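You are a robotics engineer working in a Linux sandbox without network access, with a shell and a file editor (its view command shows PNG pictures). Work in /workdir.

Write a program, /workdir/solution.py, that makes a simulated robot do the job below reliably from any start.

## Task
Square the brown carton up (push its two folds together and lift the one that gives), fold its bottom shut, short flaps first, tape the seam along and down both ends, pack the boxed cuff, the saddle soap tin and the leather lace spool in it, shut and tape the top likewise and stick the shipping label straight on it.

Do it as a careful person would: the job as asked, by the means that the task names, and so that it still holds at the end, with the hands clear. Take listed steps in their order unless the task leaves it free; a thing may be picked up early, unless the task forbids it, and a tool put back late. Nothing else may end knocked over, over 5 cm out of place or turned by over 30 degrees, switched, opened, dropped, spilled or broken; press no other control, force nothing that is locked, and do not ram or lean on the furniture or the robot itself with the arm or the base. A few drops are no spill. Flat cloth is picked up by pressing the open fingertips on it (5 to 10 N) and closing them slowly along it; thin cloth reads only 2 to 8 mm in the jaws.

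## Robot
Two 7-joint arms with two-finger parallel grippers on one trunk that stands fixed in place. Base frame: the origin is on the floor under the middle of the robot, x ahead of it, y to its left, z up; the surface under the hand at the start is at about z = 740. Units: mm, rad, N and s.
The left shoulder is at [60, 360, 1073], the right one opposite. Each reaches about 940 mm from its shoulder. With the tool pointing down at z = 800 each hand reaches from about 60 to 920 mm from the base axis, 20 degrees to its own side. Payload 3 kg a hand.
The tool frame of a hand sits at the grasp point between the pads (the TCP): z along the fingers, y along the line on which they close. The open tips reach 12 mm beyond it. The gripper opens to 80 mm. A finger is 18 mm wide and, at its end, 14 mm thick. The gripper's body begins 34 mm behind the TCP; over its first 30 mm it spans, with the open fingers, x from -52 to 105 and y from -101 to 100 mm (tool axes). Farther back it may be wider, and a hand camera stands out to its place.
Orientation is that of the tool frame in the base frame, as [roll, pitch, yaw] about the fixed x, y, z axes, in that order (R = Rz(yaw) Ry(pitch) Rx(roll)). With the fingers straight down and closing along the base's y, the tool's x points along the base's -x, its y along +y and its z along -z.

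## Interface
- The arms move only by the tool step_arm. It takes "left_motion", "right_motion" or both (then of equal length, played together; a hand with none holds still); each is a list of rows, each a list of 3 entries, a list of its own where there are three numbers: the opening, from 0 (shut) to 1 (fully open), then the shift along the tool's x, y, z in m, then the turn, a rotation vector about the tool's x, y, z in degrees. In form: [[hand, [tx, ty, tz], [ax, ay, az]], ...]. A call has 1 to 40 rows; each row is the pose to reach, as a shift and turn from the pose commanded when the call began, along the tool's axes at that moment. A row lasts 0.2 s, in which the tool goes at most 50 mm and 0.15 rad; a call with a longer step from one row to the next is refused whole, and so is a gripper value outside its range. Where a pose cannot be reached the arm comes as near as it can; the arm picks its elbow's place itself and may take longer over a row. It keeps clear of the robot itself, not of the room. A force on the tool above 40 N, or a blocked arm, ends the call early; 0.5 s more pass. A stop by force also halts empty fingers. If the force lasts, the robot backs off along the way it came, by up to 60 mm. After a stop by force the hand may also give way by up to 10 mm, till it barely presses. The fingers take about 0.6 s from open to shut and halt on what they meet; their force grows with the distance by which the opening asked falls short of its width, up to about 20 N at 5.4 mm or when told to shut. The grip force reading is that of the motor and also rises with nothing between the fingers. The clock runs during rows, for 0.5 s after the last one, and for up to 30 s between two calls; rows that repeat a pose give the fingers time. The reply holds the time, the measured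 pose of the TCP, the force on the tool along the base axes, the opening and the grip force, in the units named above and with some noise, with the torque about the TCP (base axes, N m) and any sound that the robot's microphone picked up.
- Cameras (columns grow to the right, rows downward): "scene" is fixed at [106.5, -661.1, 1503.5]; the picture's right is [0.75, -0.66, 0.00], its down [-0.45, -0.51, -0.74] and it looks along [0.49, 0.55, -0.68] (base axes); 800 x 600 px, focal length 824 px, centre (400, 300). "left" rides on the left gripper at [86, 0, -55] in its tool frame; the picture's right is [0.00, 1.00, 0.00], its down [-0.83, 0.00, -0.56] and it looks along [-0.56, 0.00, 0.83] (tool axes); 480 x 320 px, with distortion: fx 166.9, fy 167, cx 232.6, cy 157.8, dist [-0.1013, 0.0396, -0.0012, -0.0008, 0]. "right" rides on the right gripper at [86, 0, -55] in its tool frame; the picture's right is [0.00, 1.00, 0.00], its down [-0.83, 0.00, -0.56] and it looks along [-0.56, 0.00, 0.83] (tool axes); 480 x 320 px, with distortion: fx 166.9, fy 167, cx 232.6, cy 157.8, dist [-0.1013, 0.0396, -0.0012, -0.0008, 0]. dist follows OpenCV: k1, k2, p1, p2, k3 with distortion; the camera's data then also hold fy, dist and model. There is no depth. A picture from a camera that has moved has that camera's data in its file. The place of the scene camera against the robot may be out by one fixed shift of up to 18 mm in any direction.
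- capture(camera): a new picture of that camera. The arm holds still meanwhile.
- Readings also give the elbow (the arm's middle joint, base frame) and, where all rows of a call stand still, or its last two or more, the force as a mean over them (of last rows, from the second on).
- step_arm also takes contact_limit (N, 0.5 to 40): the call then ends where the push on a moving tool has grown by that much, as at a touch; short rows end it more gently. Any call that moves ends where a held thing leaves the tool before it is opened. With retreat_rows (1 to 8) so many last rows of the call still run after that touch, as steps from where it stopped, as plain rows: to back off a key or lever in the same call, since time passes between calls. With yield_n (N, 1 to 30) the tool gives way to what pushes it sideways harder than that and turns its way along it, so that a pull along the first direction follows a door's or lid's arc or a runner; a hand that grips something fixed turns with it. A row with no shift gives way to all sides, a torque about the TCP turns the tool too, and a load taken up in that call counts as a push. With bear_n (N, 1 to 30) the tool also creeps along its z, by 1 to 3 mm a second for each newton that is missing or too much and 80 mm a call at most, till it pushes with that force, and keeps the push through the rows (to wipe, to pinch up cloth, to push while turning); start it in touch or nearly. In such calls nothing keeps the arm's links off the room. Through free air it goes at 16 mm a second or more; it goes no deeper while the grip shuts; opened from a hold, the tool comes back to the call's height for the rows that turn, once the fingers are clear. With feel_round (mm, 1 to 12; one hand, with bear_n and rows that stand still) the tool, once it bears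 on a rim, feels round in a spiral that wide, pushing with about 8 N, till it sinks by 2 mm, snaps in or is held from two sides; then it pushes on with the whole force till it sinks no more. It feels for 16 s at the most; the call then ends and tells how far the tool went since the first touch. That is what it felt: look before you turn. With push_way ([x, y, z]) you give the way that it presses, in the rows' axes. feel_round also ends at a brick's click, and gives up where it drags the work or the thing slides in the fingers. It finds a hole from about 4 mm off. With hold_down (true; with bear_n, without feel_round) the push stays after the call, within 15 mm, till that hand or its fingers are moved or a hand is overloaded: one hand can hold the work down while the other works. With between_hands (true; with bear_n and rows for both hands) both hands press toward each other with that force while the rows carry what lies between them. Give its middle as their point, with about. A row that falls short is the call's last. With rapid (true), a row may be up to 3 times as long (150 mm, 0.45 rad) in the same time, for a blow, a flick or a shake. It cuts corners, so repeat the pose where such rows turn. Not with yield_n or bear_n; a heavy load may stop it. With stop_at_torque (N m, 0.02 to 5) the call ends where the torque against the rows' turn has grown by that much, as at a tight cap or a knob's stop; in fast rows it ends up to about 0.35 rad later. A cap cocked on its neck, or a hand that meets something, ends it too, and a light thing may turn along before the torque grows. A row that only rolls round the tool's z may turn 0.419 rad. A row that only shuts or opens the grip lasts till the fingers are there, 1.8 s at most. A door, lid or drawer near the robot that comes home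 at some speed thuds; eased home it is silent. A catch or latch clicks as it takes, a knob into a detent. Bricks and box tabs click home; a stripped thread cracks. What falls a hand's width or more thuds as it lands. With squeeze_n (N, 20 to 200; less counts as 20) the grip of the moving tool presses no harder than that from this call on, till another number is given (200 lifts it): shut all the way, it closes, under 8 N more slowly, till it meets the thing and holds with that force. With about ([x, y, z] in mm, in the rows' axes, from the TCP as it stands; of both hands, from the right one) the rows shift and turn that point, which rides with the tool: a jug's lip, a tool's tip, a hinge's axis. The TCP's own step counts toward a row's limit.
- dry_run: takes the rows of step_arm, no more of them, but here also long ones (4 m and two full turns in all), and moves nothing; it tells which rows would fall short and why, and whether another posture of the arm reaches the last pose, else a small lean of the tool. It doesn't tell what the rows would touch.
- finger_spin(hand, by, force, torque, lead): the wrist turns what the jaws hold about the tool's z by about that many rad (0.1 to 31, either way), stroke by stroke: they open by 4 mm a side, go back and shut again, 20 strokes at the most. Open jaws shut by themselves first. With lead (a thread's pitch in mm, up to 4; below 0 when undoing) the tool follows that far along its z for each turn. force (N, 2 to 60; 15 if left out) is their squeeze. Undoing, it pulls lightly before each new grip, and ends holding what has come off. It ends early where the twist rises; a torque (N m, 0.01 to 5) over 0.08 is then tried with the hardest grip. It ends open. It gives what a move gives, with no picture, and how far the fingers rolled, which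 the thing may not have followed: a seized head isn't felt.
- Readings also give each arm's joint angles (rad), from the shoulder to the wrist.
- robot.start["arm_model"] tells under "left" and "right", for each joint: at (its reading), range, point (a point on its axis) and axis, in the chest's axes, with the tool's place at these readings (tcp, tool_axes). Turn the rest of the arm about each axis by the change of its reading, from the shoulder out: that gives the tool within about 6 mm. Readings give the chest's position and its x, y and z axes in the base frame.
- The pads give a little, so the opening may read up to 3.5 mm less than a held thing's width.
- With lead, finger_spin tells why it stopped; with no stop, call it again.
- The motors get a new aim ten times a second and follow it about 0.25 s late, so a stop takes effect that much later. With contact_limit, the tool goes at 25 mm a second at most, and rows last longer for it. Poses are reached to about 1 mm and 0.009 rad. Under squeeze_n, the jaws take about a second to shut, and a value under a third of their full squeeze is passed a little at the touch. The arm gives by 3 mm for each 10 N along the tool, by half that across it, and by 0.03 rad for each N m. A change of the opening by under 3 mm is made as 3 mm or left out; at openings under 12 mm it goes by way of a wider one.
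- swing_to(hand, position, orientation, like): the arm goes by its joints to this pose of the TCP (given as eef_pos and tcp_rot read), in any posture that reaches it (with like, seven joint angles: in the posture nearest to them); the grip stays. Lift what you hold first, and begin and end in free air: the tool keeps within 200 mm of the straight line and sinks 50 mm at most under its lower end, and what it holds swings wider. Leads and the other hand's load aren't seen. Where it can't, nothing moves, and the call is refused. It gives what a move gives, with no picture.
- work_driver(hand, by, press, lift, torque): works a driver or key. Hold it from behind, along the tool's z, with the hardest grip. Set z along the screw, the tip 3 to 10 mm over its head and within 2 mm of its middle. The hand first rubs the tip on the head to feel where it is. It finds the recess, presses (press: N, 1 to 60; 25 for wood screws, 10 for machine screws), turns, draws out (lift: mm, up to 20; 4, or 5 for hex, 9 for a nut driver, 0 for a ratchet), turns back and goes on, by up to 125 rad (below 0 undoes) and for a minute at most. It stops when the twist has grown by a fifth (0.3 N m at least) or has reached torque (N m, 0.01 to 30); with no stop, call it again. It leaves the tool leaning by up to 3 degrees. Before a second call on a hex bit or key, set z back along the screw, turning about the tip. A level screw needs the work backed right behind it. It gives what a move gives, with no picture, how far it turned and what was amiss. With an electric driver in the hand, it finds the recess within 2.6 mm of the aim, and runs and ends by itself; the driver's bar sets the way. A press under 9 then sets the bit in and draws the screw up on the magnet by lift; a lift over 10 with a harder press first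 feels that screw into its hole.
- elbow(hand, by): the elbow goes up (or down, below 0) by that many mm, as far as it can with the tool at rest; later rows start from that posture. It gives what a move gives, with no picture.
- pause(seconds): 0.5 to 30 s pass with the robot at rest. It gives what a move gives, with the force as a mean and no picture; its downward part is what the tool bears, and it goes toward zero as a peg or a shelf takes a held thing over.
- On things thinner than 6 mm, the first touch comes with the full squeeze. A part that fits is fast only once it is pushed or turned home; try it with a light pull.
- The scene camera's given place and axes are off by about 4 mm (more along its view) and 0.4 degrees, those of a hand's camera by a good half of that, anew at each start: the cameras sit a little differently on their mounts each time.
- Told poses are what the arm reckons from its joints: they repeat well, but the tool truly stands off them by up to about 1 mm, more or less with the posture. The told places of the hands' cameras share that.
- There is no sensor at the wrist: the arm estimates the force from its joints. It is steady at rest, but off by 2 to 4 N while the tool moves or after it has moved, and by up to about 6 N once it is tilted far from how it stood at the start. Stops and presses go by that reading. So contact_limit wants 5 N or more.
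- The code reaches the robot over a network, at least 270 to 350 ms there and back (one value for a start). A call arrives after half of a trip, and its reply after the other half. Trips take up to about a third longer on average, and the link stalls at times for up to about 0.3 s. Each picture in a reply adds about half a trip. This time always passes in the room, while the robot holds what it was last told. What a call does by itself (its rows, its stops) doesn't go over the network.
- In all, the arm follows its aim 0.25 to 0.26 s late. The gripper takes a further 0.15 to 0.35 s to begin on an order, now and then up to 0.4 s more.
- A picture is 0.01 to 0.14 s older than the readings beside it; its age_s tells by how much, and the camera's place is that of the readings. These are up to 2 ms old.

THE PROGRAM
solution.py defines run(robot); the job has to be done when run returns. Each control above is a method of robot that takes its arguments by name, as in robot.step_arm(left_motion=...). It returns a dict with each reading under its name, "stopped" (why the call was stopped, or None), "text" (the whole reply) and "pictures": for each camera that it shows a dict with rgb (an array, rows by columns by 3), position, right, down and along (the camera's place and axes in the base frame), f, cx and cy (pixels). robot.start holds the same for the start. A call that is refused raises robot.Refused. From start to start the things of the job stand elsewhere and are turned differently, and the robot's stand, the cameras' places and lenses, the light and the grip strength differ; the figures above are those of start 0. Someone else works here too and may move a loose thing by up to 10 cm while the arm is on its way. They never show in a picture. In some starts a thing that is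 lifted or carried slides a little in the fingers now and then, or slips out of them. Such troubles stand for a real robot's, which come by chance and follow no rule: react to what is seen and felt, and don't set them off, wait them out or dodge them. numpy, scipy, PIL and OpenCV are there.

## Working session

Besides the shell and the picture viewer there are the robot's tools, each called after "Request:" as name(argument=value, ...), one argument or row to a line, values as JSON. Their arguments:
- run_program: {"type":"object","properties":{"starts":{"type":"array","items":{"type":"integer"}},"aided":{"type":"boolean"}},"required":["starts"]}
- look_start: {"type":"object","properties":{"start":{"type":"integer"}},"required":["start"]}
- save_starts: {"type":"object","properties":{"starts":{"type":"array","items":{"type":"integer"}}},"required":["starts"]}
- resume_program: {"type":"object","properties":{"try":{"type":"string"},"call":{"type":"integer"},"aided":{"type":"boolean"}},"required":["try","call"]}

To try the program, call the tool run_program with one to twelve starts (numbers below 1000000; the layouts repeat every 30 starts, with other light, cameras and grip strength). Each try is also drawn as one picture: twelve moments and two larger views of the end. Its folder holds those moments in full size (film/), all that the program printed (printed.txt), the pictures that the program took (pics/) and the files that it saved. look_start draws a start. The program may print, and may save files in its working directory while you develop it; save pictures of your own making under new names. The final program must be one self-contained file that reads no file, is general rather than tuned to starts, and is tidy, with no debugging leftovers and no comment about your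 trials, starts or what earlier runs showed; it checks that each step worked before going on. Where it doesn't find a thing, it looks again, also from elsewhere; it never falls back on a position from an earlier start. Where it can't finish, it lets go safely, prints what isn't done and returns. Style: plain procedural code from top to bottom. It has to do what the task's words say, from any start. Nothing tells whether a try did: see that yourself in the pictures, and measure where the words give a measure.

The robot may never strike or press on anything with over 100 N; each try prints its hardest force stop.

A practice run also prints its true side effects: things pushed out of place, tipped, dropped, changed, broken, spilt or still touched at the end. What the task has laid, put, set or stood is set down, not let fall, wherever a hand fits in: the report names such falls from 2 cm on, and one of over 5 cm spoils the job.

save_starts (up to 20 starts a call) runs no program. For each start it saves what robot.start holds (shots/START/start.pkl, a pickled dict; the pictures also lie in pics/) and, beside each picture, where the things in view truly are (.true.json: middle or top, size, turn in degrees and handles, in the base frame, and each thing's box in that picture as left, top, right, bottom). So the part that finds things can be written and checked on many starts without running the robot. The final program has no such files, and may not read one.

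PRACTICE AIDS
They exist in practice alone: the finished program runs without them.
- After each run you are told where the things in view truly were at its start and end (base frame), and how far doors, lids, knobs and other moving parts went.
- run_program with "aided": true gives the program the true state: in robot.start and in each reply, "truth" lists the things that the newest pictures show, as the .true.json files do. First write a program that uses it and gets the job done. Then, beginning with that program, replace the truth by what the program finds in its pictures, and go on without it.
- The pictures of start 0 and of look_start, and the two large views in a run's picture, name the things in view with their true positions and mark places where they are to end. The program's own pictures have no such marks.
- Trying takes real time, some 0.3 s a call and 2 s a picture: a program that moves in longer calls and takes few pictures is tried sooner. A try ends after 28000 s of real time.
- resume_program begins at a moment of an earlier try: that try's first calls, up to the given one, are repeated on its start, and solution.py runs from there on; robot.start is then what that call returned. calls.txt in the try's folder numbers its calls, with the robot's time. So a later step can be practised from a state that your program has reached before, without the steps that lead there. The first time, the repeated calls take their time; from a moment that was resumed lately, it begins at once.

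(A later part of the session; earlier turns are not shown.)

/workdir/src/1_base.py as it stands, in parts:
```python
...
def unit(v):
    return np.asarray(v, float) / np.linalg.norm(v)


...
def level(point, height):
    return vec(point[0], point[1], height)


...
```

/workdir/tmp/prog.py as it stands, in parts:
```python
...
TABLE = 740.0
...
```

```bash
cd /workdir && ls && cat src/1_base.py && cat dev.py && cat solution.py
```

```text
__pycache__
dev.py
kin.py
last.sh
lib.py
mont.py
pics
runs
shots
solution.py
src
start0
tmp
viz.py
"""Square, fold, tape, pack, shut and label a carton with two arms. Lengths in mm, angles in degrees."""
import itertools

import cv2
import numpy as np
from scipy.optimize import least_squares
from scipy.spatial.transform import Rotation

X, Y, Z = np.eye(3)
HANDS = ("left", "right")
SIDE = {"left": Y, "right": -Y}
TABLE = 740.0
FREE = TABLE + 340          # height at which a hand passes over everything on the table

# The carton: half length and half width between the middles of its walls, and so on.
HALF_LONG, HALF_WIDE, WALL, FLAP, CARD = 106.7, 76.7, 101.0, 76.0, 3.5
FLAT_LONG, FLAT_WIDE, FLAT_TOP = 360.0, 254.0, TABLE + 11
MID_ON_FLAPS = TABLE + 126  # height of the walls' middle while it stands on open flaps
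MID_ON_BOTTOM = TABLE + 53  # the same while it stands on its shut bottom

robot = None
now = {}                    # the newest readings
aim = {}                    # for each hand the place, orientation and opening last commanded
heard = []                  # the sounds picked up so far


class Unfinished(Exception):
    """A step did not work and the job cannot go on."""


# ---------------------------------------------------------------- geometry

def vec(*numbers):
    return np.array(numbers, float)


def unit(v):
    return np.asarray(v, float) / np.linalg.norm(v)


def sin(degrees):
    return np.sin(np.radians(degrees))


def cos(degrees):
    return np.cos(np.radians(degrees))


def rot(axis, degrees):
    return Rotation.from_rotvec(unit(axis) * np.radians(degrees)).as_matrix()


def heading(degrees):
    return vec(cos(degrees), sin(degrees), 0)


def yaw_of(direction):
    return np.degrees(np.arctan2(direction[1], direction[0]))


def wrap(degrees, period=360):
    return (degrees + period / 2) % period - period / 2


def level(point, height):
    return vec(point[0], point[1], height)


def apart(a, b):
    """Distance as seen from above."""
    return np.hypot(a[0] - b[0], a[1] - b[1])


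def tool(fingers, camera):
    """Orientation with the fingers pointing one way and the camera standing out toward another."""
    z = unit(fingers)
    x = unit(camera - z * (camera @ z))
    return np.column_stack([x, np.cross(z, x), z])


DOWN = tool(-Z, -X)


# ---------------------------------------------------------------- arm postures

def forward(hand, q):
    """Tool pose at these joint angles, with a point and the direction of each joint's axis."""
    model = now["arm_model"][hand]
    R, shift, points, axes = np.eye(3), np.array(now["chest position"], float), [], []
    for angle, rest, point, axis in zip(q, model["at"], np.array(model["point"]), np.array(model["axis"])):
        points.append(R @ point + shift)
        axes.append(R @ axis)
        step = cv2.Rodrigues(axis * (angle - rest))[0]
        shift, R = shift + R @ (point - step @ point), R @ step
    return R @ model["tcp"] + shift, R @ np.array(model["tool_axes"]).T, np.array(points), np.array(axes)


def solve_arm(hand, p, R, seed):
    """Joint angles near the seed that reach a pose with the elbow up and off the limits, and their cost."""
    low, high = np.array(now["arm_model"][hand]["range"]).T

    def cramp(q):
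        return np.maximum(q - high + 0.4, 0) - np.maximum(low + 0.4 - q, 0)

    def residual(q):
        p0, R0 = forward(hand, q)[:2]
        return np.r_[(p0 - p) / 15, 20 * cv2.Rodrigues(R0 @ R.T)[0].ravel(), 2 * cramp(q), 0.6 * q[2]]

    def slope(q):
        p0, _, points, axes = forward(hand, q)
        return np.vstack([np.cross(axes, p0 - points).T / 15, 20 * axes.T,
                          np.diag(2.0 * (cramp(q) != 0)), 0.6 * np.eye(7)[2]])

    fit = least_squares(residual, np.clip(seed, low + 0.01, high - 0.01), slope, (low, high), max_nfev=40, ftol=1e-3)
    return fit.x, fit.cost


def posture(hand, poses):
    """The joint angles for the first of these poses from which the arm follows all of them most easily."""
    best = (np.inf, None)
    for q5, q7 in itertools.product((0, -1.7, 1.7), (-2.6, -0.8, 1.0)):
        first, worst = solve_arm(hand, *poses[0], vec(0, 0.2, 0, 2.1, q5, 0.8, q7))
        q = first
        for p, R in poses[1:]:
            if worst < best[0]:
                before = q
                q, cost = solve_arm(hand, p, R, q)
                worst = max(worst, cost + max(0, np.abs(q - before).max() - 1.8))
        worst += 0.01 * abs(first[4]) + 0.6 * max(0, abs(first[4]) - 1.9)
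        if worst < best[0]:
            best = (worst, first)
    return best


# ---------------------------------------------------------------- moving

def place(hand):
    return np.array(now[hand + "_eef_pos"], float)


def facing(hand):
    return Rotation.from_euler("xyz", now[hand + "_tcp_rot"]).as_matrix()


def force(hand):
    return np.array(now[hand + "_wrist_force"], float)


def gap(hand):
    return now[hand + "_finger_gap"]


def take_in(reply):
    now.update(reply)
    heard.extend(line for line in reply["text"].splitlines() if "heard" in line)
    return reply


def stay(hand):
    """Take the pose where the hand stands as the one commanded."""
    aim[hand] = (place(hand), facing(hand), aim[hand][2])


def begin(the_robot):
    global robot
    robot = the_robot
    now.update(robot.start)
    for hand in HANDS:
        aim[hand] = (place(hand), facing(hand), min(1.0, gap(hand) / 80))


def rows_through(ways, step, turn):
    """Cut each hand's waypoints (place, orientation, opening; None keeps one) into rows that run together."""
    last = {hand: aim[hand] for hand in ways}
    rows = {hand: [] for hand in ways}
    for i in range(max(map(len, ways.values()))):
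        goal, spin, count = {}, {}, 1
        for hand, points in ways.items():
            point = points[min(i, len(points) - 1)]
            point = point if isinstance(point, tuple) else (point,)
            goal[hand] = tuple(old if new is None else new for new, old in itertools.zip_longest(point, last[hand]))
            spin[hand] = Rotation.from_matrix(last[hand][1].T @ goal[hand][1]).as_rotvec()
            need = max(np.linalg.norm(goal[hand][0] - last[hand][0]) / step, np.linalg.norm(spin[hand]) / turn)
            count = max(count, int(np.ceil(need - 1e-6)))
        for hand in ways:
            (p0, R0, _), (p1, _, opening) = last[hand], goal[hand]
            for share in np.arange(1, count + 1) / count:
                rows[hand].append((p0 + share * (p1 - p0), R0 @ cv2.Rodrigues(share * spin[hand])[0], opening))
        last = goal
    return rows


def move(ways, step=40, turn=0.13, rest=0, **options):
    """Move one or both hands through waypoints. Tells whether they got there without being stopped."""
    rows = rows_through(ways, step, turn)
    rows = {hand: rows[hand] + rows[hand][-1:] * rest for hand in rows}
    for first in range(0, len(rows[next(iter(rows))]), 40):
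        motions = {}
        for hand in rows:
            p0, R0, _ = aim[hand]
            motions[hand + "_motion"] = [
                [float(opening), (R0.T @ (p - p0) / 1000).tolist(),
                 Rotation.from_matrix(R0.T @ R).as_rotvec(degrees=True).tolist()]
                for p, R, opening in rows[hand][first:first + 40]]
        reply = take_in(robot.step_arm(**motions, **options))
        for hand in rows:
            aim[hand] = rows[hand][first:first + 40][-1]
        fell_short = "out of reach" in reply["text"] and any(
            np.linalg.norm(place(hand) - aim[hand][0]) > 12 for hand in rows)
        if reply["stopped"] or fell_short:
            for hand in rows:
                stay(hand)
            return False
    return True


def go(hand, *points, **options):
    return move({hand: points}, **options)


def together(pairs, **options):
    """Move both hands through waypoints given as (left, right) pairs."""
    return move(dict(zip(HANDS, zip(*pairs))), **options)


def grip(hand, opening):
    go(hand, (None, None, opening), rest=6)


def touch(hand, goal, push=6):
    """Move slowly toward the goal. Tells whether the hand met something on the way."""
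    return not go(hand, goal, step=5, contact_limit=push)


def wait(seconds):
    take_in(robot.pause(seconds=seconds))


def need(condition, complaint):
    if not condition:
        raise Unfinished(complaint)


def rise(hand, height=FREE):
    stay(hand)
    if place(hand)[2] < height - 5:
        go(hand, level(place(hand), height))


def swing(hand, p, R, then=()):
    """Go through free air to a pose, in a posture that also suits the poses that follow."""
    q = posture(hand, [(p, R), *then])[1]
    try:
        take_in(robot.swing_to(hand=hand, position=p.tolist(), like=q.tolist(),
                               orientation=Rotation.from_matrix(R).as_euler("xyz").tolist()))
    except robot.Refused:
        pass
    stay(hand)
    if np.linalg.norm(place(hand) - p) > 3 or np.trace(facing(hand).T @ R) < 2.999:
        need(go(hand, (p, R)), f"the {hand} hand could not get to {p.round()}")


def hover(hand, poses, opening=None, height=FREE):
    """Bring the hand over the first of these poses, ready to go through them."""
    rise(hand, height)
    p, R = poses[0][:2]
    swing(hand, level(p, max(height, p[2])), R, [pose[:2] for pose in poses])
    if opening is not None and opening != aim[hand][2]:
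        go(hand, (None, None, opening), rest=2)


def park(hand):
    rise(hand)
    swing(hand, vec(400, 0, FREE + 20) + 380 * SIDE[hand], DOWN)


import sys,pickle,json,numpy as np,glob,types
P=types.ModuleType('P')
src=''.join(open(f).read() for f in sorted(glob.glob('/workdir/src/*.py')))
open('prog.py','w').write(src)
exec(compile(src,'prog.py','exec'),P.__dict__)
globals().update({k:v for k,v in P.__dict__.items() if not k.startswith('__')})
T={}
def truth():
    return {t['name']:t for t in now.get('truth',[])}
def parts():
    s=''
    for n,t in sorted(truth().items()):
        if 'now' in t: s+=''.join(w[0] for w in n.split()[2:]).replace('f','F',0)+f"={t['now']:.0f} "
    return s
def trace(tag='',hands=HANDS):
    s=f"[{now['t']:.0f}] {tag}:"
    for h in hands: s+=f" {h[0].upper()} e={(place(h)-aim[h][0]).round().astype(int).tolist()} F={force(h).round().astype(int).tolist()}"
    s+=' '+' '.join(x.split('heard')[1].strip(': ')[:30] for x in heard[trace.n:]); trace.n=len(heard)
    print(s)
trace.n=0
P.trace=trace
_take=P.take_in
def take_in(r):
    _take(r); T.update(truth())
    bad=[l for l in r['text'].split('\n') if 'out of reach' in l]
    if (r['stopped'] and 'as much as was asked' not in r['stopped']) or bad:
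        f=sys._getframe(1); st=[]
        while f and len(st)<5:
            if f.f_code.co_filename=='prog.py' and f.f_code.co_name not in('move','go','together'): st.append(f'{f.f_code.co_name}:{f.f_lineno}')
            f=f.f_back
        print(f"!! [{r['t']:.0f}]",st[:2],str(r['stopped'])[:110],[b[:230] for b in bad])
    return r
P.take_in=take_in
def start(robot,gl=None,gr=None):
    P.begin(robot); T.update(truth())
    if 'arm_model' not in now: now['arm_model']=pickle.load(open('/workdir/shots/0/start.pkl','rb'))['arm_model']
    for h,g in zip(HANDS,(gl,gr)):
        if g is not None: aim[h]=(*aim[h][:2],g)
NP=[0]
def cap(c,name=None,**meta):
    r=take_in(P.robot.capture(camera=c)); pic=r['pictures'][c]
    if name:
        name=f'v{NP[0]:02d}_{name}'.replace(' ','_'); NP[0]+=1
        cv2.imwrite(name+'.png',np.asarray(pic['rgb'])[:,:,::-1])
        d={k:(np.asarray(v).tolist()) for k,v in pic.items() if k!='rgb'}; d['truth']=now.get('truth'); d['tcp']=[place(c).tolist(),facing(c).tolist()] if c!='scene' else None
        d.update({k:np.asarray(v).tolist() for k,v in meta.items()})
        json.dump(d,open(name+'.json','w'))
    return pic
LOOK=tool(-Z*cos(19)-X*sin(19),-X)
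def look(h,target,height,name,**meta):
    p=level(target,height)-LOOK@vec(86,0,-55)
    o=HANDS[h=='left']
    if apart(place(o),p)<300: park(o)
    hover(h,[(p,LOOK)],1,min(FREE,p[2])); go(h,p,rest=1); return cap(h,name,**meta)
def tflat():
    t=truth()['brown carton inside']; u=heading(t['yaw']); return level(t['top'],TABLE)+75*u+44.5*np.cross(Z,u),u
def tgood(n): t=T[n]; return level(t['centre'],TABLE),heading(t['yaw'])
def tgun():
    t=T['red tape gun']; n=heading(t['yaw']); return level(t['handles'][0],TABLE)+54*n,n
def tbox():
    t=truth(); W={k:vec(*t[f'brown carton {k} wall']['centre']) for k in('left','right','back') if f'brown carton {k} wall' in t}
    if 'brown carton' in t: W['front']=vec(*t['brown carton']['centre'])
    if 'left' in W and 'right' in W: c=(W['right']+W['left'])/2
    elif 'front' in W and 'back' in W: c=(W['front']+W['back'])/2
    else: raise Exception('walls unseen '+str(list(t)))
    k=[k for k in('back','front') if k in W][0]
    if abs((W[k]-c)[2])<20 and 'left' in W and abs((W['left']-c)[2])>100: return level(c,TABLE),np.cross(unit(level(W[k]-c,0)),Z),c[2]
    return level(c,TABLE),heading(T['brown carton inside']['yaw']),c[2]
def use_truth():
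    P.GOODS={'boxed cuff':(85,55,36),'saddle soap tin':(54,54,27),'leather lace spool':(50,50,36)}
    def survey():
        park('left'); park('right')
        look('right',vec(410,-340,0),TABLE+400,'surveyR'); look('left',vec(410,340,0),TABLE+400,'surveyL'); look('left',vec(410,30,0),TABLE+400,'surveyM'); cap('scene','surveyS')
        b=T['card bundle']['centre']; l=T['carton leaflet']; back=heading(l['yaw']+90)
        back=heading(wrap(l['yaw'],90))
        return dict(front=b[0]-520,left=b[1]+195,leaflet=(level(l['centre'],TABLE)-80*back,back),goods={n:tgood(n) for n in P.GOODS},flat=tflat(),gun=tgun(),label=(vec(*T['shipping label']['centre']),heading(T['shipping label']['yaw']+90)))
    def find_good(n,room): cap('left',n.split()[-1]); return tgood(n)
    def find_flat(room): look('left',room['flat'][0],TABLE+330,'flat'); print('flat',tflat()[0].round(),yaw_of(tflat()[1]).round()); return tflat()
    def find_gun(room): cap('right','gun'); return tgun()
    def find_box(states,centre,along,mid=MID_ON_FLAPS):
        look('left',centre,mid+330,states[0],mid=mid,guess=[centre,along]); c,u,z=tbox(); u=u*np.sign(u@along)
        state=states[0]
        if len(states)>1: state=min(states,key=lambda s:abs(z-{'lying':819,'standing':866,'bottom up':866,'on its end':848,'upright':793}[s]))
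        print(f"[{now['t']:.0f}] box {state}: {c[:2].round()} off {(c-centre)[:2].round()} yaw {yaw_of(u):.0f} ({yaw_of(along):.0f}) z={z}",parts()); return state,c,u
    for k,f in locals().items(): setattr(P,k,f); globals()[k]=f
def save(room): pickle.dump(room,open('room.pkl','wb'))
def load(run): return pickle.load(open(f'/workdir/runs/{run}/room.pkl','rb'))
import sys; sys.path.insert(0,'/workdir')
import dev; from dev import *
def run(robot):
    start(robot,1,.5); use_truth(); room=load('035_start12'); save(room)
    c,u=stand_bottom_up(vec(396,248,740),heading(-89),room['spot'])
    shut_and_tape(c,u,MID_ON_FLAPS,room,168)
```

```bash
cd /workdir && cat src/3_job.py
```

```text
# ---------------------------------------------------------------- the goods

GOODS_LEAN = 20
HAND_OUTLINE = np.array(
    [(x, y, z) for x in (-9, 9) for y in (-54, -40, 40, 54) for z in (12, -10)]
    + [(x, y, z) for x in (-31, 31) for y in (-104, 104) for z in (-34, -110)]
    + [(-52, 0, -43), (108, 0, -48), (108, 0, -80)]
    + [(60 * cos(a), 60 * sin(a), -200) for a in range(0, 360, 45)], float)


def outside_block(points, centre, along, half, top):
    """How far points lie outside an upright block."""
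    offset = points - centre
    over = np.column_stack([np.abs(offset @ along) - half[0], np.abs(offset @ np.cross(Z, along)) - half[1],
                            points[:, 2] - top])
    return np.linalg.norm(np.maximum(over, 0), axis=1) + np.minimum(over.max(axis=1), 0)


def room_for_hand(p, R, name, room):
    """The least distance from the open hand to the things round the named one."""
    points = p + HAND_OUTLINE @ R.T
    foot, back = room["leaflet"]
    gaps = [((foot - points) @ back + 0.57 * (points[:, 2] - TABLE)).min() * 0.87,
            room["left"] + 90 - points[:, 1].max()]
    for other, (centre, along) in room["goods"].items():
        if other != name:
            length, width, height = GOODS[other]
            gaps.append(outside_block(points, centre, along, (length / 2, width / 2), TABLE + height).min())
    if room["flat"] is not None:
        gaps.append(outside_block(points, *room["flat"], (FLAT_LONG / 2, FLAT_WIDE / 2), FLAT_TOP).min() + 8)
    return min(gaps)


def goods_tool(yaw, lean, roll=0):
    """Fingers down and closing across the yaw, leaning about their closing line and rolled about the other."""
    return rot(Z, yaw) @ rot(X, roll) @ rot(Y, lean) @ DOWN


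def backed_off(p, R, distance):
    return p - distance * R[:, 2], R


def choose_grasp(name, room, leans):
    """The best grasp that keeps clear of the neighbours and suits the arm: place, orientation and lean."""
    centre, along = room["goods"][name]
    length, width, height = GOODS[name]
    yaws = [yaw_of(along), yaw_of(-along)] if length > width else range(-90, 91, 15)
    options = []
    for yaw, lean, roll, depth in itertools.product(yaws, leans, (0, -15, 15), (10, 3)):
        p, R = level(centre, TABLE + height - depth), goods_tool(yaw, lean, roll)
        score = min(room_for_hand(p, R, name, room), 14) - abs(yaw) / 45 + (lean - abs(roll)) / 8 + depth / 3
        options.append((score, p, R, lean))
    for _, p, R, lean in sorted(options, key=lambda option: -option[0]):
        if posture("left", [backed_off(p, R, 110), (p + 42 * Z, R), (p, R)])[0] < 0.3:
            return p, R, lean
    raise Unfinished(f"the {name} is out of reach")


def holds(name):
    return abs(gap("left") - GOODS[name][1]) < 6


def pick_up(name, room, leans):
    """Take one of the goods in the left hand and lift it a little. Returns the grasp."""
    for _ in range(6):
        p, R, lean = choose_grasp(name, room, leans)
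        if apart(p, place("left")) > 130 or np.trace(facing("left").T @ R) < 2.5:
            hover("left", [backed_off(p, R, 110), (p, R)], 1, TABLE + 230)
        go("left", (*backed_off(p, R, 110), 1), rest=1)
        expected = p
        room["goods"][name] = find_good(name, room)
        p, R, lean = choose_grasp(name, room, leans)
        if apart(p, expected) > 25 or np.trace(facing("left").T @ R) < 2.8:
            continue
        if go("left", backed_off(p, R, 55)) and go("left", p, step=12, contact_limit=10):
            grip("left", 0)
            go("left", p + 42 * Z, step=15, rest=1)
            if holds(name):
                return p, R, lean
            go("left", p + 2 * Z, step=15)
            grip("left", 1)
        go("left", backed_off(p, R, 110))
    raise Unfinished(f"the {name} could not be picked up")


def set_aside(name, spot, room):
    """Carry one of the goods, low over the table, to a spot."""
    for _ in range(4):
        p, R, lean = pick_up(name, room, (GOODS_LEAN, 0, -GOODS_LEAN))
        p, R = level(spot, p[2]), goods_tool(0, lean)
        go("left", (p + 42 * Z, R), step=25, turn=0.1)
        if holds(name):
            go("left", p + 12 * Z)
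            touch("left", p - 3 * Z)
        grip("left", 1)
        go("left", backed_off(p, R, 110), rest=1)
        room["goods"][name] = (level(spot, TABLE), X)
        room["goods"][name] = find_good(name, room)
        if apart(room["goods"][name][0], spot) < 30:
            return
    raise Unfinished(f"the {name} could not be set aside")


def clear_the_bench(room):
    """Stand the goods in a row along the table's left edge, out of the way of the hands."""
    near_to_far = sorted(GOODS, key=lambda name: room["goods"][name][0][0])
    for name in sorted(GOODS, key=lambda name: -room["goods"][name][0][1]):
        set_aside(name, vec(room["front"] + 85 + 120 * near_to_far.index(name), room["left"] - 62, 0), room)


# ---------------------------------------------------------------- squaring the carton

def pressing_poses(centre, yaw):
    """Both hands with their shut tips on the flat carton, on a line through its middle."""
    poses = []
    for hand in HANDS:
        out = rot(Z, yaw) @ SIDE[hand]
        poses.append((level(centre + 98 * out, FLAT_TOP + 14), tool(-Z * cos(12) - out * sin(12), out), 0))
    return poses


def slide_flat(room, goal):
    """Slide and turn the flat carton under both hands till it lies at the goal, its folds left and right."""
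    for _ in range(8):
        centre, along = room["flat"] = find_flat(room)
        turn = wrap(-90 - yaw_of(along))
        if apart(centre, goal) < 15 and abs(turn) < 3:
            return
        stroke = np.clip(turn, -60, 60)
        end = goal - 25 * X * (abs(turn) > 40)
        start = pressing_poses(centre, -stroke / 2)
        for hand, pose, last in zip(HANDS, start, pressing_poses(end, stroke / 2)):
            hover(hand, [pose, last], 0, TABLE + 230)
        together([[(p + 12 * Z, R) for p, R, _ in start]])
        sunk = []
        for hand, (p, _, _) in zip(HANDS, start):
            need(touch(hand, p - 10 * Z), "the flat carton was not felt")
            sunk.append((place(hand)[2] - 2.5 - p[2]) * Z)
        way = []
        for share in np.linspace(0, 1, 9):
            middle = centre + (end - centre) * vec(min(1, 2.5 * share), share, 0)
            way.append([(p + low, R) for (p, R, _), low in zip(pressing_poses(middle, stroke * (share - 0.5)), sunk)])
        together(way, step=12)
        move({hand: [place(hand) + 100 * Z] for hand in HANDS})
    raise Unfinished("the flat carton could not be laid straight")


def square_up(room):
    """Stop the left fold with one hand, push the right fold toward it and carry it up and over."""
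    centre, along = room["flat"]
    centre = level(centre, TABLE)
    stop = (centre - 192 * along + 16.5 * Z, tool(0.36 * along - Z, -along))
    hook = (centre + 173 * along + 30 * Z, tool(-0.16 * along - Z, np.cross(along, Z)))
    hover("left", [stop], 0.6, TABLE + 230)
    hover("right", [hook], 0.5, TABLE + 230)
    move({"left": [stop[0] - 10 * along + 60 * Z, stop[0] - 10 * along + 2 * Z], "right": [hook[0] + 60 * Z, hook[0]]})
    go("left", stop[0], step=5)
    need(touch("right", hook[0] - 20 * Z, 5), "the right fold was not felt")
    go("right", place("right") + Z)
    need(touch("right", place("right") - 30 * along, 10), "the folds could not be pushed together")
    hinge = place("right") - 150 * along

    def arc(angles, squeeze):
        return [hinge + (150 - squeeze) * (along * cos(a) + Z * sin(a)) for a in angles]

    need(go("right", *arc(range(0, 21, 2), 4), *arc(range(24, 77, 3), 2), *arc([82], 6), step=8, rest=2),
         "the carton would not open")
    go("left", place("left") - 60 * along + 150 * Z, place("left") - 90 * along + 260 * Z)
    go("right", *arc(range(86, 135, 4), 6), *arc([136], 6))
    wait(12)
    go("right", *arc(range(130, 94, -5), 4), *arc(range(90, 79, -5), -5))
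    go("right", place("right") + 40 * Z + 40 * along)
    return level(centre - 75 * along, TABLE), along


# ---------------------------------------------------------------- turning the carton

def squeeze_poses(point, across, back, half, tilt):
    """Both hands with their tips on opposite walls. They lean toward `back`, where their cameras are."""
    poses = []
    for hand in HANDS:
        inward = -across * np.sign(across @ SIDE[hand])
        poses.append((point - inward * (half + 12 * cos(tilt) + 9 * sin(tilt)),
                      tool(inward * cos(tilt) - back * sin(tilt), back)))
    return poses


def quarter_turn(start, end, axis, half, corners, offset, first_roll, tilt):
    """Squeeze the carton between the hands, lift it and turn it by a right angle about a level axis.

    start and end are the middle of its walls; corners and offset (where it is held) count from there.
    If the hold is lost on the way, the hands stop and leave it.
    """
    back = rot(axis, first_roll) @ Z
    askew = wrap(90 - yaw_of(axis), 180)

    def held(angle, lift, clear=-3.5):
        Q = rot(Z, askew * angle / 90) @ rot(axis, angle)
        middle = start + (end - start) * angle / 90
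        middle[2] = TABLE + lift - min(Q[2] @ corner for corner in corners)
        return squeeze_poses(middle + Q @ offset, Q @ axis, Q @ back, half + clear, tilt)

    def squeeze():
        return np.linalg.norm(place("left") - place("right")) - np.linalg.norm(aim["left"][0] - aim["right"][0])

    for hand, over, first, last in zip(HANDS, held(0, 110, 60), held(0, 0), held(90, 0)):
        hover(hand, [over, first, last], 0.8)
    together([held(0, 110, 60), held(0, 10, 30), held(0, 0, 10)])
    together([held(0, 0)], step=4, rest=2)
    firm = max(squeeze() - 3.3, 3)
    for angle in range(0, 91, 10):
        if not together([held(angle, 14)], step=12, turn=0.09, rest=1) or squeeze() < firm:
            trace(f"lost at {angle}")
            together([held(angle, 14, 35)], step=10)
            break
    else:
        together([held(90, -2)], step=4, rest=2)
        together([held(90, 0, 35)], step=10)
    move({hand: [place(hand) + 130 * Z + 25 * SIDE[hand]] for hand in HANDS})


def block_corners(*spans):
    return [sum(parts) for parts in itertools.product(*spans)]


def stand_bottom_up(centre, along, spot):
    """Stand the lying tube on its far flaps."""
    for _ in range(5):
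        state, centre, along = find_box(("lying", "standing"), centre, along)
        if state == "standing":
            return centre, along
        ahead = np.cross(Z, along)
        corners = block_corners((-126 * ahead, 126 * ahead), (-79 * Z, 79 * Z))
        quarter_turn(centre, spot, -along, HALF_LONG + CARD / 2, corners, 25 * Z, -38, 20)
        centre = (centre + spot) / 2
    raise Unfinished("the carton could not be stood on end")


def turn_upright(centre, along, spot):
    """Turn the carton from its open flaps over its far end onto its taped bottom."""
    for _ in range(7):
        state, centre, along = find_box(("bottom up", "on its end", "upright"), centre, along)
        if state == "upright":
            return centre, along
        axis, half = np.cross(Z, along), HALF_WIDE + CARD / 2
        if state == "bottom up":
            corners = block_corners((-109 * along, 109 * along), (-126 * Z, 53 * Z))
            quarter_turn(centre, spot + 30 * X, axis, half, corners, 0 * Z, -50, 25)
        else:
            corners = block_corners((-126 * along, 53 * along), (-109 * Z, 109 * Z))
            quarter_turn(centre, spot, axis, half, corners, 35 * Z - 12 * along, -62, 30)
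    raise Unfinished("the carton could not be turned upright")


def swivel(centre, along, mid, goal, goal_along, lift):
    """Pinch a standing long flap with the right hand and turn the carton about its upright axis."""
    turn = wrap(yaw_of(goal_along) - yaw_of(along), 180)
    out = np.cross(Z, along)
    out *= np.sign(rot(Z, turn / 2) @ out @ vec(-1, -1, 0))
    reach, R = HALF_WIDE * out + (WALL / 2 + 50) * Z, tool(-Z, np.cross(out, Z))
    way = [(level(centre + (goal - centre) * share, mid) + rot(Z, turn * share) @ reach, rot(Z, turn * share) @ R)
           for share in np.linspace(0, 1, 7)]
    hover("right", way[::3], 0.6)
    go("right", way[0][0] + 55 * Z)
    need(go("right", way[0][0], step=12, contact_limit=8), "the long flap could not be pinched")
    grip("right", 0)
    need(1 < gap("right") < 7, "the long flap was missed")
    go("right", *[(p + lift * Z, R) for p, R in way], way[-1], step=20, turn=0.1)
    grip("right", 0.6)
    go("right", place("right") + 80 * Z)
    return goal, rot(Z, turn) @ along


# ---------------------------------------------------------------- folding the flaps

def finger_on(point, R, normal, side):
    """Where the open hand stands when the tip of its finger on that side touches a plane at the point."""
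    sign = np.sign(R[:, 1] @ side)
    corners = np.array([(x, sign * y, 12) for x in (-9, 9) for y in (40, 54)]) @ R.T
    middle = corners.mean(axis=0)
    return point - middle + normal * ((middle - corners) @ normal).max()


def folding_poses(hinges, across, half, angle, radius, tilt, splay=0, clear=2):
    """Both hands, each with its inner finger on one of two facing flaps that are folded by this angle."""
    poses = []
    for hand in HANDS:
        out = across * np.sign(across @ SIDE[hand])
        toward = np.cross(Z, out) * -np.sign(np.cross(Z, out)[0])
        lean = out * cos(splay) - toward * sin(splay)
        R = tool(-lean * sin(tilt) - Z * cos(tilt), toward * cos(splay) + out * sin(splay))
        normal = out * cos(angle) + Z * sin(angle)
        point = hinges + half * out + radius * (Z * cos(angle) - out * sin(angle)) + clear * normal
        poses.append((finger_on(point, R, normal, -out), R, 1))
    return poses


def reach_behind_flaps(poses):
    for hand, pose in zip(HANDS, poses):
        hover(hand, [pose], 1)
    together([[(p + 50 * Z,) for p, _, _ in poses], poses])


def fold_short_flaps(centre, along, mid, most):
    """Fold both short flaps in together, and so far past flat that they stay about flat."""
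    def at(angle, clear=2):
        radius = np.interp(angle, (0, 20, 45, 70, 90, 135), (66, 58, 48, 40, 36, 38))
        return folding_poses(level(centre, mid + 47), along, HALF_LONG, angle, radius,
                             np.interp(angle, (90, 130), (18, 8)), 15, clear)

    reach_behind_flaps(at(0, 20))
    together([at(angle) for angle in [*range(0, most, 10), most]], step=15)
    wait(25)
    together([at(angle) for angle in (140, 120, 100, 80)], step=15)
    move({hand: [place(hand) + 130 * Z] for hand in HANDS})


def fold_long_flaps(centre, along, mid):
    """Crease both long flaps down together. Let go, they stand about half open."""
    def at(angle, clear=2):
        radius = np.interp(angle, (0, 20, 45, 70), (66, 58, 46, 34))
        return folding_poses(level(centre, mid + 51), np.cross(Z, along), HALF_WIDE, angle, radius, 25, 0, clear)

    reach_behind_flaps(at(0, 20))
    together([at(angle) for angle in range(0, 91, 10)], step=15)
    wait(8)
    together([at(angle) for angle in (70, 50, 30)], step=15)
    move({hand: [place(hand) + 80 * Z + 30 * SIDE[hand]] for hand in HANDS})


# ---------------------------------------------------------------- taping

def gun_grasp(gun):
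    """The grasp on the lying gun's handle, close behind the roll."""
    grip_point, nose = gun
    return level(grip_point, TABLE + 29), tool(-Z, -nose)


def take_gun(room):
    for _ in range(5):
        p, R = gun_grasp(room["gun"])
        hover("right", [(p + 130 * Z, R), (p, R)], 0.65, TABLE + 230)
        go("right", p + 130 * Z, rest=1)
        room["gun"] = find_gun(room)
        p, R = gun_grasp(room["gun"])
        if apart(p, place("right")) > 25:
            continue
        if go("right", (p + 55 * Z, R)) and go("right", p, step=12, contact_limit=10):
            grip("right", 0)
            if abs(gap("right") - 22) < 3:
                go("right", p + 30 * Z, step=10)
                return
            grip("right", 0.65)
        go("right", p + 130 * Z)
    raise Unfinished("the tape gun could not be picked up")


def put_gun_back(room):
    p, R = gun_grasp(room["gun"])
    go("right", (p + vec(0, 120, 300), R), step=25, turn=0.1)
    hover("right", [(p + 200 * Z, R), (p, R)], height=p[2] + 200)
    go("right", p + 15 * Z, step=25)
    touch("right", p - 4 * Z, 5)
    grip("right", 0.65)
    go("right", p + 150 * Z)


def gun_pose(roller, run, pitch):
    """The hand's pose with the gun's roller at a point. At pitch 90 its nose points down, at less it trails."""
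    nose, under = -run * cos(pitch) - Z * sin(pitch), run * sin(pitch) - Z * cos(pitch)
    return roller - 180 * nose - 31 * under, tool(np.cross(nose, under), -nose)


def tape_seam(centre, along, mid, room):
    """Hold the long flaps shut and run one strip up the far end, along the seam and down the near end."""
    run, top = -along, level(centre, mid + 53)
    far, near = top - (HALF_LONG + CARD / 2) * run, top + (HALF_LONG + CARD / 2) * run

    def roller(edge, points):
        return [gun_pose(edge + ahead * run + up * Z, run, pitch) for ahead, up, pitch in points]

    up_far_end = roller(far, [(-4, -62, 100), (-3, -16, 100), (-5, -6, 100), (-8, 4, 102), (-3, 10, 104),
                              (10, 8, 108), (65, 8, 110)])
    along_seam = roller(far, [(85, 8, 85), (110, 8, 60), (160, 8, 45)])
    down_near_end = roller(near, [(-5, 9, 40), (8, 9, 40), (14, 4, 38), (13, -4, 36), (8, -8, 36), (4, -12, 36),
                                  (1, -16, 36), (1, -60, 36)])
    cut = roller(near, [(4, -60, 42), (4, -60, 53), (40, -60, 53)])

    take_gun(room)
    go("right", place("right") + vec(0, 60, 250), step=25)
    ready = roller(far, [(-30, 70, 100)])[0]
    go("right", (ready[0] - 170 * Y, ready[1]), step=25, turn=0.1)
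    swing("right", ready[0] - 170 * Y, ready[1], [up_far_end[0], along_seam[1], down_near_end[-1]])

    press = top + 45 * run
    hover("left", [(press, tool(-Z, run))], 0.8)
    go("left", press + 58 * Z)
    go("left", (press + 36 * Z, None, 0.7), (press + 21 * Z, None, 0.5), (press + 14 * Z, None, 0.4), step=6, rest=3)
    go("left", press + 6 * Z, step=3, rest=2)
    trace("held")

    go("right", ready, *roller(far, [(-30, -62, 100)]), step=20)
    go("right", up_far_end[0], step=5, rest=2)
    trace("far wall")
    go("right", *up_far_end[1:2], step=6, turn=0.05, rest=1)
    trace("up")
    go("right", *up_far_end[2:], step=6, turn=0.05, rest=1)
    trace("on top")

    left = np.cross(run, Z)
    steady = (top - 30 * run + 62 * left + 7 * Z, tool(-left - 1.2 * Z, left))
    go("left", press + 25 * Z, press + 40 * left + 50 * Z, (steady[0] + 120 * left + 90 * Z, steady[1], 0.8))
    go("right", *along_seam, step=8, turn=0.05, rest=1)
    trace("seam")
    go("left", steady[0] + 30 * Z)
    go("left", steady[0], step=6, rest=2)
    go("right", *down_near_end, step=6, turn=0.05, rest=1)
    trace("near wall")
    go("right", *cut, step=6, turn=0.05, rest=1)
    trace("cut")
    go("left", steady[0] + 70 * Z + 30 * left, steady[0] + 150 * Z + 150 * left)
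    go("right", *roller(near, [(45, 50, 65)]), step=20)
    go("right", place("right") - 120 * Y, step=20)
    put_gun_back(room)


def shut_and_tape(centre, along, mid, room, most):
    """Fold the four flaps that stand up, short ones first, and tape them. Returns how the carton then stands."""
    fold_short_flaps(centre, along, mid, most)
    _, centre, along = find_box(("short flaps in",), centre, along, mid)
    park("left")
    centre, along = swivel(centre, along, mid, room["spot"], X, 12 * (mid == MID_ON_FLAPS))
    _, centre, along = find_box(("short flaps in",), centre, along, mid)
    fold_long_flaps(centre, along, mid)
    _, centre, along = find_box(("half shut",), centre, along, mid)
    along = along * np.sign(along[0])
    tape_seam(centre, along, mid, room)
    return find_box(("shut",), centre, along, mid)[1:]
```

```bash
cd /workdir && python3 - <<'E'
s=open('dev.py').read()
old=s[s.index("    k=[k for k in('back','front') if k in W][0]"):s.index("def use_truth")]
new='''    fb=[k for k in('back','front') if k in W]; lr=[k for k in('left','right') if k in W]
    if lr and abs((W[lr[0]]-c)[2])<40: return level(c,TABLE),unit(level(W[lr[0]]-c,0)),c[2]
    if abs((W[fb[0]]-c)[2])<20: return level(c,TABLE),np.cross(unit(level(W[fb[0]]-c,0)),Z),c[2]
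    raise Exception('yaw unseen '+str(W))
'''
open('dev.py','w').write(s.replace(old,new))
E
tail -5 runs/039_start12/printed.txt; ls runs | tail -3
```

```text
                                                                              ~~~~^^
  File "/workdir/dev.py", line 68, in tbox
    return level(c,TABLE),heading(T['brown carton inside']['yaw']),c[2]
                                  ~^^^^^^^^^^^^^^^^^^^^^^^
KeyError: 'brown carton inside'
037_start12
038_start12
039_start12
```

Request:
resume_program(
  try="035_start12",
  call=96,
  aided=true,
)

```text
start 12: the program crashed; ended at 364 s after 80 calls; force stops 0; side effects: none; picture: runs/040_start12/film.png
truly, at the start (base frame, mm): brown carton middle [381.0, 202.0, 742.0], turned -97.0 degrees; boxed cuff middle [598.0, 256.0, 758.0], turned -72.0 degrees; brown carton inside top [337.0, 207.0, 818.0], turned -97.0 degrees; saddle soap tin middle [469.0, 357.0, 753.0], turned -92.0 degrees; leather lace spool middle [321.0, 435.0, 758.0], turned 46.0 degrees; shipping label middle [455.0, -283.0, 815.0], turned -88.0 degrees; brown carton back top flap middle [452.0, 43.0, 751.0], turned to 0.0 degrees (shut 90.0, open 0.0); brown carton front top flap middle [469.0, 192.0, 742.0], turned to 0.0 degrees (shut 90.0, open 0.0); brown carton back wall middle [364.0, 53.0, 751.0], turned to 178.0 degrees (shut 90.0, open 0.0); brown carton left top flap middle [469.0, 222.0, 748.0], turned to 0.0 degrees (shut 90.0, open 0.0); carton leaflet middle [760.0, 79.0, 873.0], turned -89.0 degrees; brown carton left wall middle [384.0, 232.0, 748.0], turned to 2.0 degrees (shut 90.0, open 0.0); brown carton back bottom flap middle [276.0, 63.0, 751.0], turned to 0.0 degrees (shut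 90.0, open 0.0); brown carton front bottom flap middle [293.0, 212.0, 742.0], turned to 0.0 degrees (shut 90.0, open 0.0); brown carton left bottom flap middle [300.0, 241.0, 748.0], turned to 0.0 degrees (shut 90.0, open 0.0); card bundle middle [740.0, 525.0, 761.0], turned -90.0 degrees
truly, at the end (base frame, mm): brown carton middle [373.0, 219.0, 742.0], turned -85.0 degrees; boxed cuff middle [544.0, 656.0, 758.0], turned 0.0 degrees; saddle soap tin middle [426.0, 658.0, 753.0], turned -62.0 degrees; leather lace spool middle [306.0, 658.0, 758.0], turned 46.0 degrees; shipping label middle [455.0, -283.0, 815.0], turned -88.0 degrees; brown carton right wall middle [382.0, 109.0, 819.0], turned to 87.1 degrees (shut 90.0, open 0.0); brown carton back wall middle [373.0, 212.0, 895.0], turned to 92.9 degrees (shut 90.0, open 0.0); brown carton left wall middle [365.0, 322.0, 819.0], turned to 87.1 degrees (shut 90.0, open 0.0); brown carton right top flap middle [466.0, 116.0, 818.0], turned to 0.0 degrees (shut 90.0, open 0.0); brown carton back top flap middle [462.0, 219.0, 895.0], turned to 0.1 degrees (shut 90.0, open 0.0); brown carton left top flap middle [449.0, 329.0, 819.0], turned to 0.0 degrees (shut 90.0, open 0.0); brown carton right bottom flap middle [297.0, 102.0, 818.0], turned to 0.0 degrees (shut 90.0, open 0.0); brown carton back bottom flap middle [285.0, 205.0, 895.0], turned to 0.2 degrees (shut 90.0, open 0.0); brown carton left bottom flap middle [280.0, 315.0, 819.0], turned to 0.0 degrees (shut 90.0, open 0.0); brown carton front bottom flap middle [284.0, 212.0, 742.0], turned to 1.0 degrees (shut 90.0, open 0.0); carton leaflet middle [760.0, 79.0, 873.0], turned -89.0 degrees
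truly, parts that move: brown carton back top flap turns from 90 (shut) to 0 (open) degrees: 0 at the start, 0 to 0.1 on the way, 0.1 at the end; brown carton front top flap turns from 90 (shut) to 0 (open) degrees: 0 at the start, 0 to 0 on the way, 0 at the end; brown carton back wall turns from 90 (shut) to 0 (open) degrees: 178 at the start, 77.3 to 178 on the way, 92.9 at the end; brown carton left top flap turns from 90 (shut) to 0 (open) degrees: 0 at the start, 0 to 0 on the way, 0 at the end; brown carton left wall turns from 90 (shut) to 0 (open) degrees: 2 at the start, 2 to 102.7 on the way, 87.1 at the end; brown carton back bottom flap turns from 90 (shut) to 0 (open) degrees: 0 at the start, 0 to 0.2 on the way, 0.2 at the end; brown carton front bottom flap turns from 90 (shut) to 0 (open) degrees: 0 at the start, 0 to 1.3 on the way, 1 at the end; brown carton left bottom flap turns from 90 (shut) to 0 (open) degrees: 0 at the start, 0 to 0 on the way, 0 at the end
[204] box lying: [396. 248.] off [0. 0.] yaw -89 (-89) z=819.0 bbf=0 btf=0 bw=93 lbf=0 ltf=0 lw=87 rbf=0 rtf=0 rw=87 
[223] lost at 10: L e=[0, 2, 0] F=[-1, 3, -1] R e=[1, -1, 0] F=[-4, -4, -3] 
[240] box lying: [402. 252.] off [-7. 43.] yaw -83 (-89) z=817.5 bbf=0 btf=0 bw=102 lbf=0 ltf=0 lw=78 rbf=0 rtf=0 rw=78 
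[257] lost at 10: L e=[-1, 1, 0] F=[0, 8, 0] R e=[2, -2, -1] F=[-3, -6, -1] 
[273] box lying: [390. 250.] off [-21.  39.] yaw -80 (-83) z=817.0 bbf=0 btf=0 bw=102 lbf=0 ltf=0 lw=78 rbf=0 rtf=0 rw=78 
[292] lost at 20: L e=[0, 2, 1] F=[-1, 7, -1] R e=[-1, -3, -1] F=[-2, -5, -1] 
[308] box lying: [380. 245.] off [-25.  35.] yaw -81 (-80) z=817.5 bbf=0 btf=0 bw=102 lbf=0 ltf=0 lw=78 rbf=0 rtf=0 rw=78 
[327] lost at 20: L e=[-1, 1, 0] F=[-1, 7, 0] R e=[1, -3, -1] F=[-3, -6, -2] 
[343] box lying: [374. 240.] off [-26.  32.] yaw -82 (-81) z=817.5 bbf=0 btf=0 bw=101 lbf=0 ltf=0 lw=79 rbf=0 rtf=0 rw=79 
[361] lost at 10: L e=[1, 1, -1] F=[-1, 7, -1] R e=[-1, -3, 0] F=[-4, -6, -1] 
Traceback (most recent call last):
  File "solution.py", line 5, in run
    c,u=stand_bottom_up(vec(396,248,740),heading(-89),room['spot'])
        ~~~~~~~~~~~~~~~^^^^^^^^^^^^^^^^^^^^^^^^^^^^^^^^^^^^^^^^^^^^
  File "prog.py", line 512, in stand_bottom_up
    raise Unfinished("the carton could not be stood on end")
P.Unfinished: the carton could not be stood on end
```

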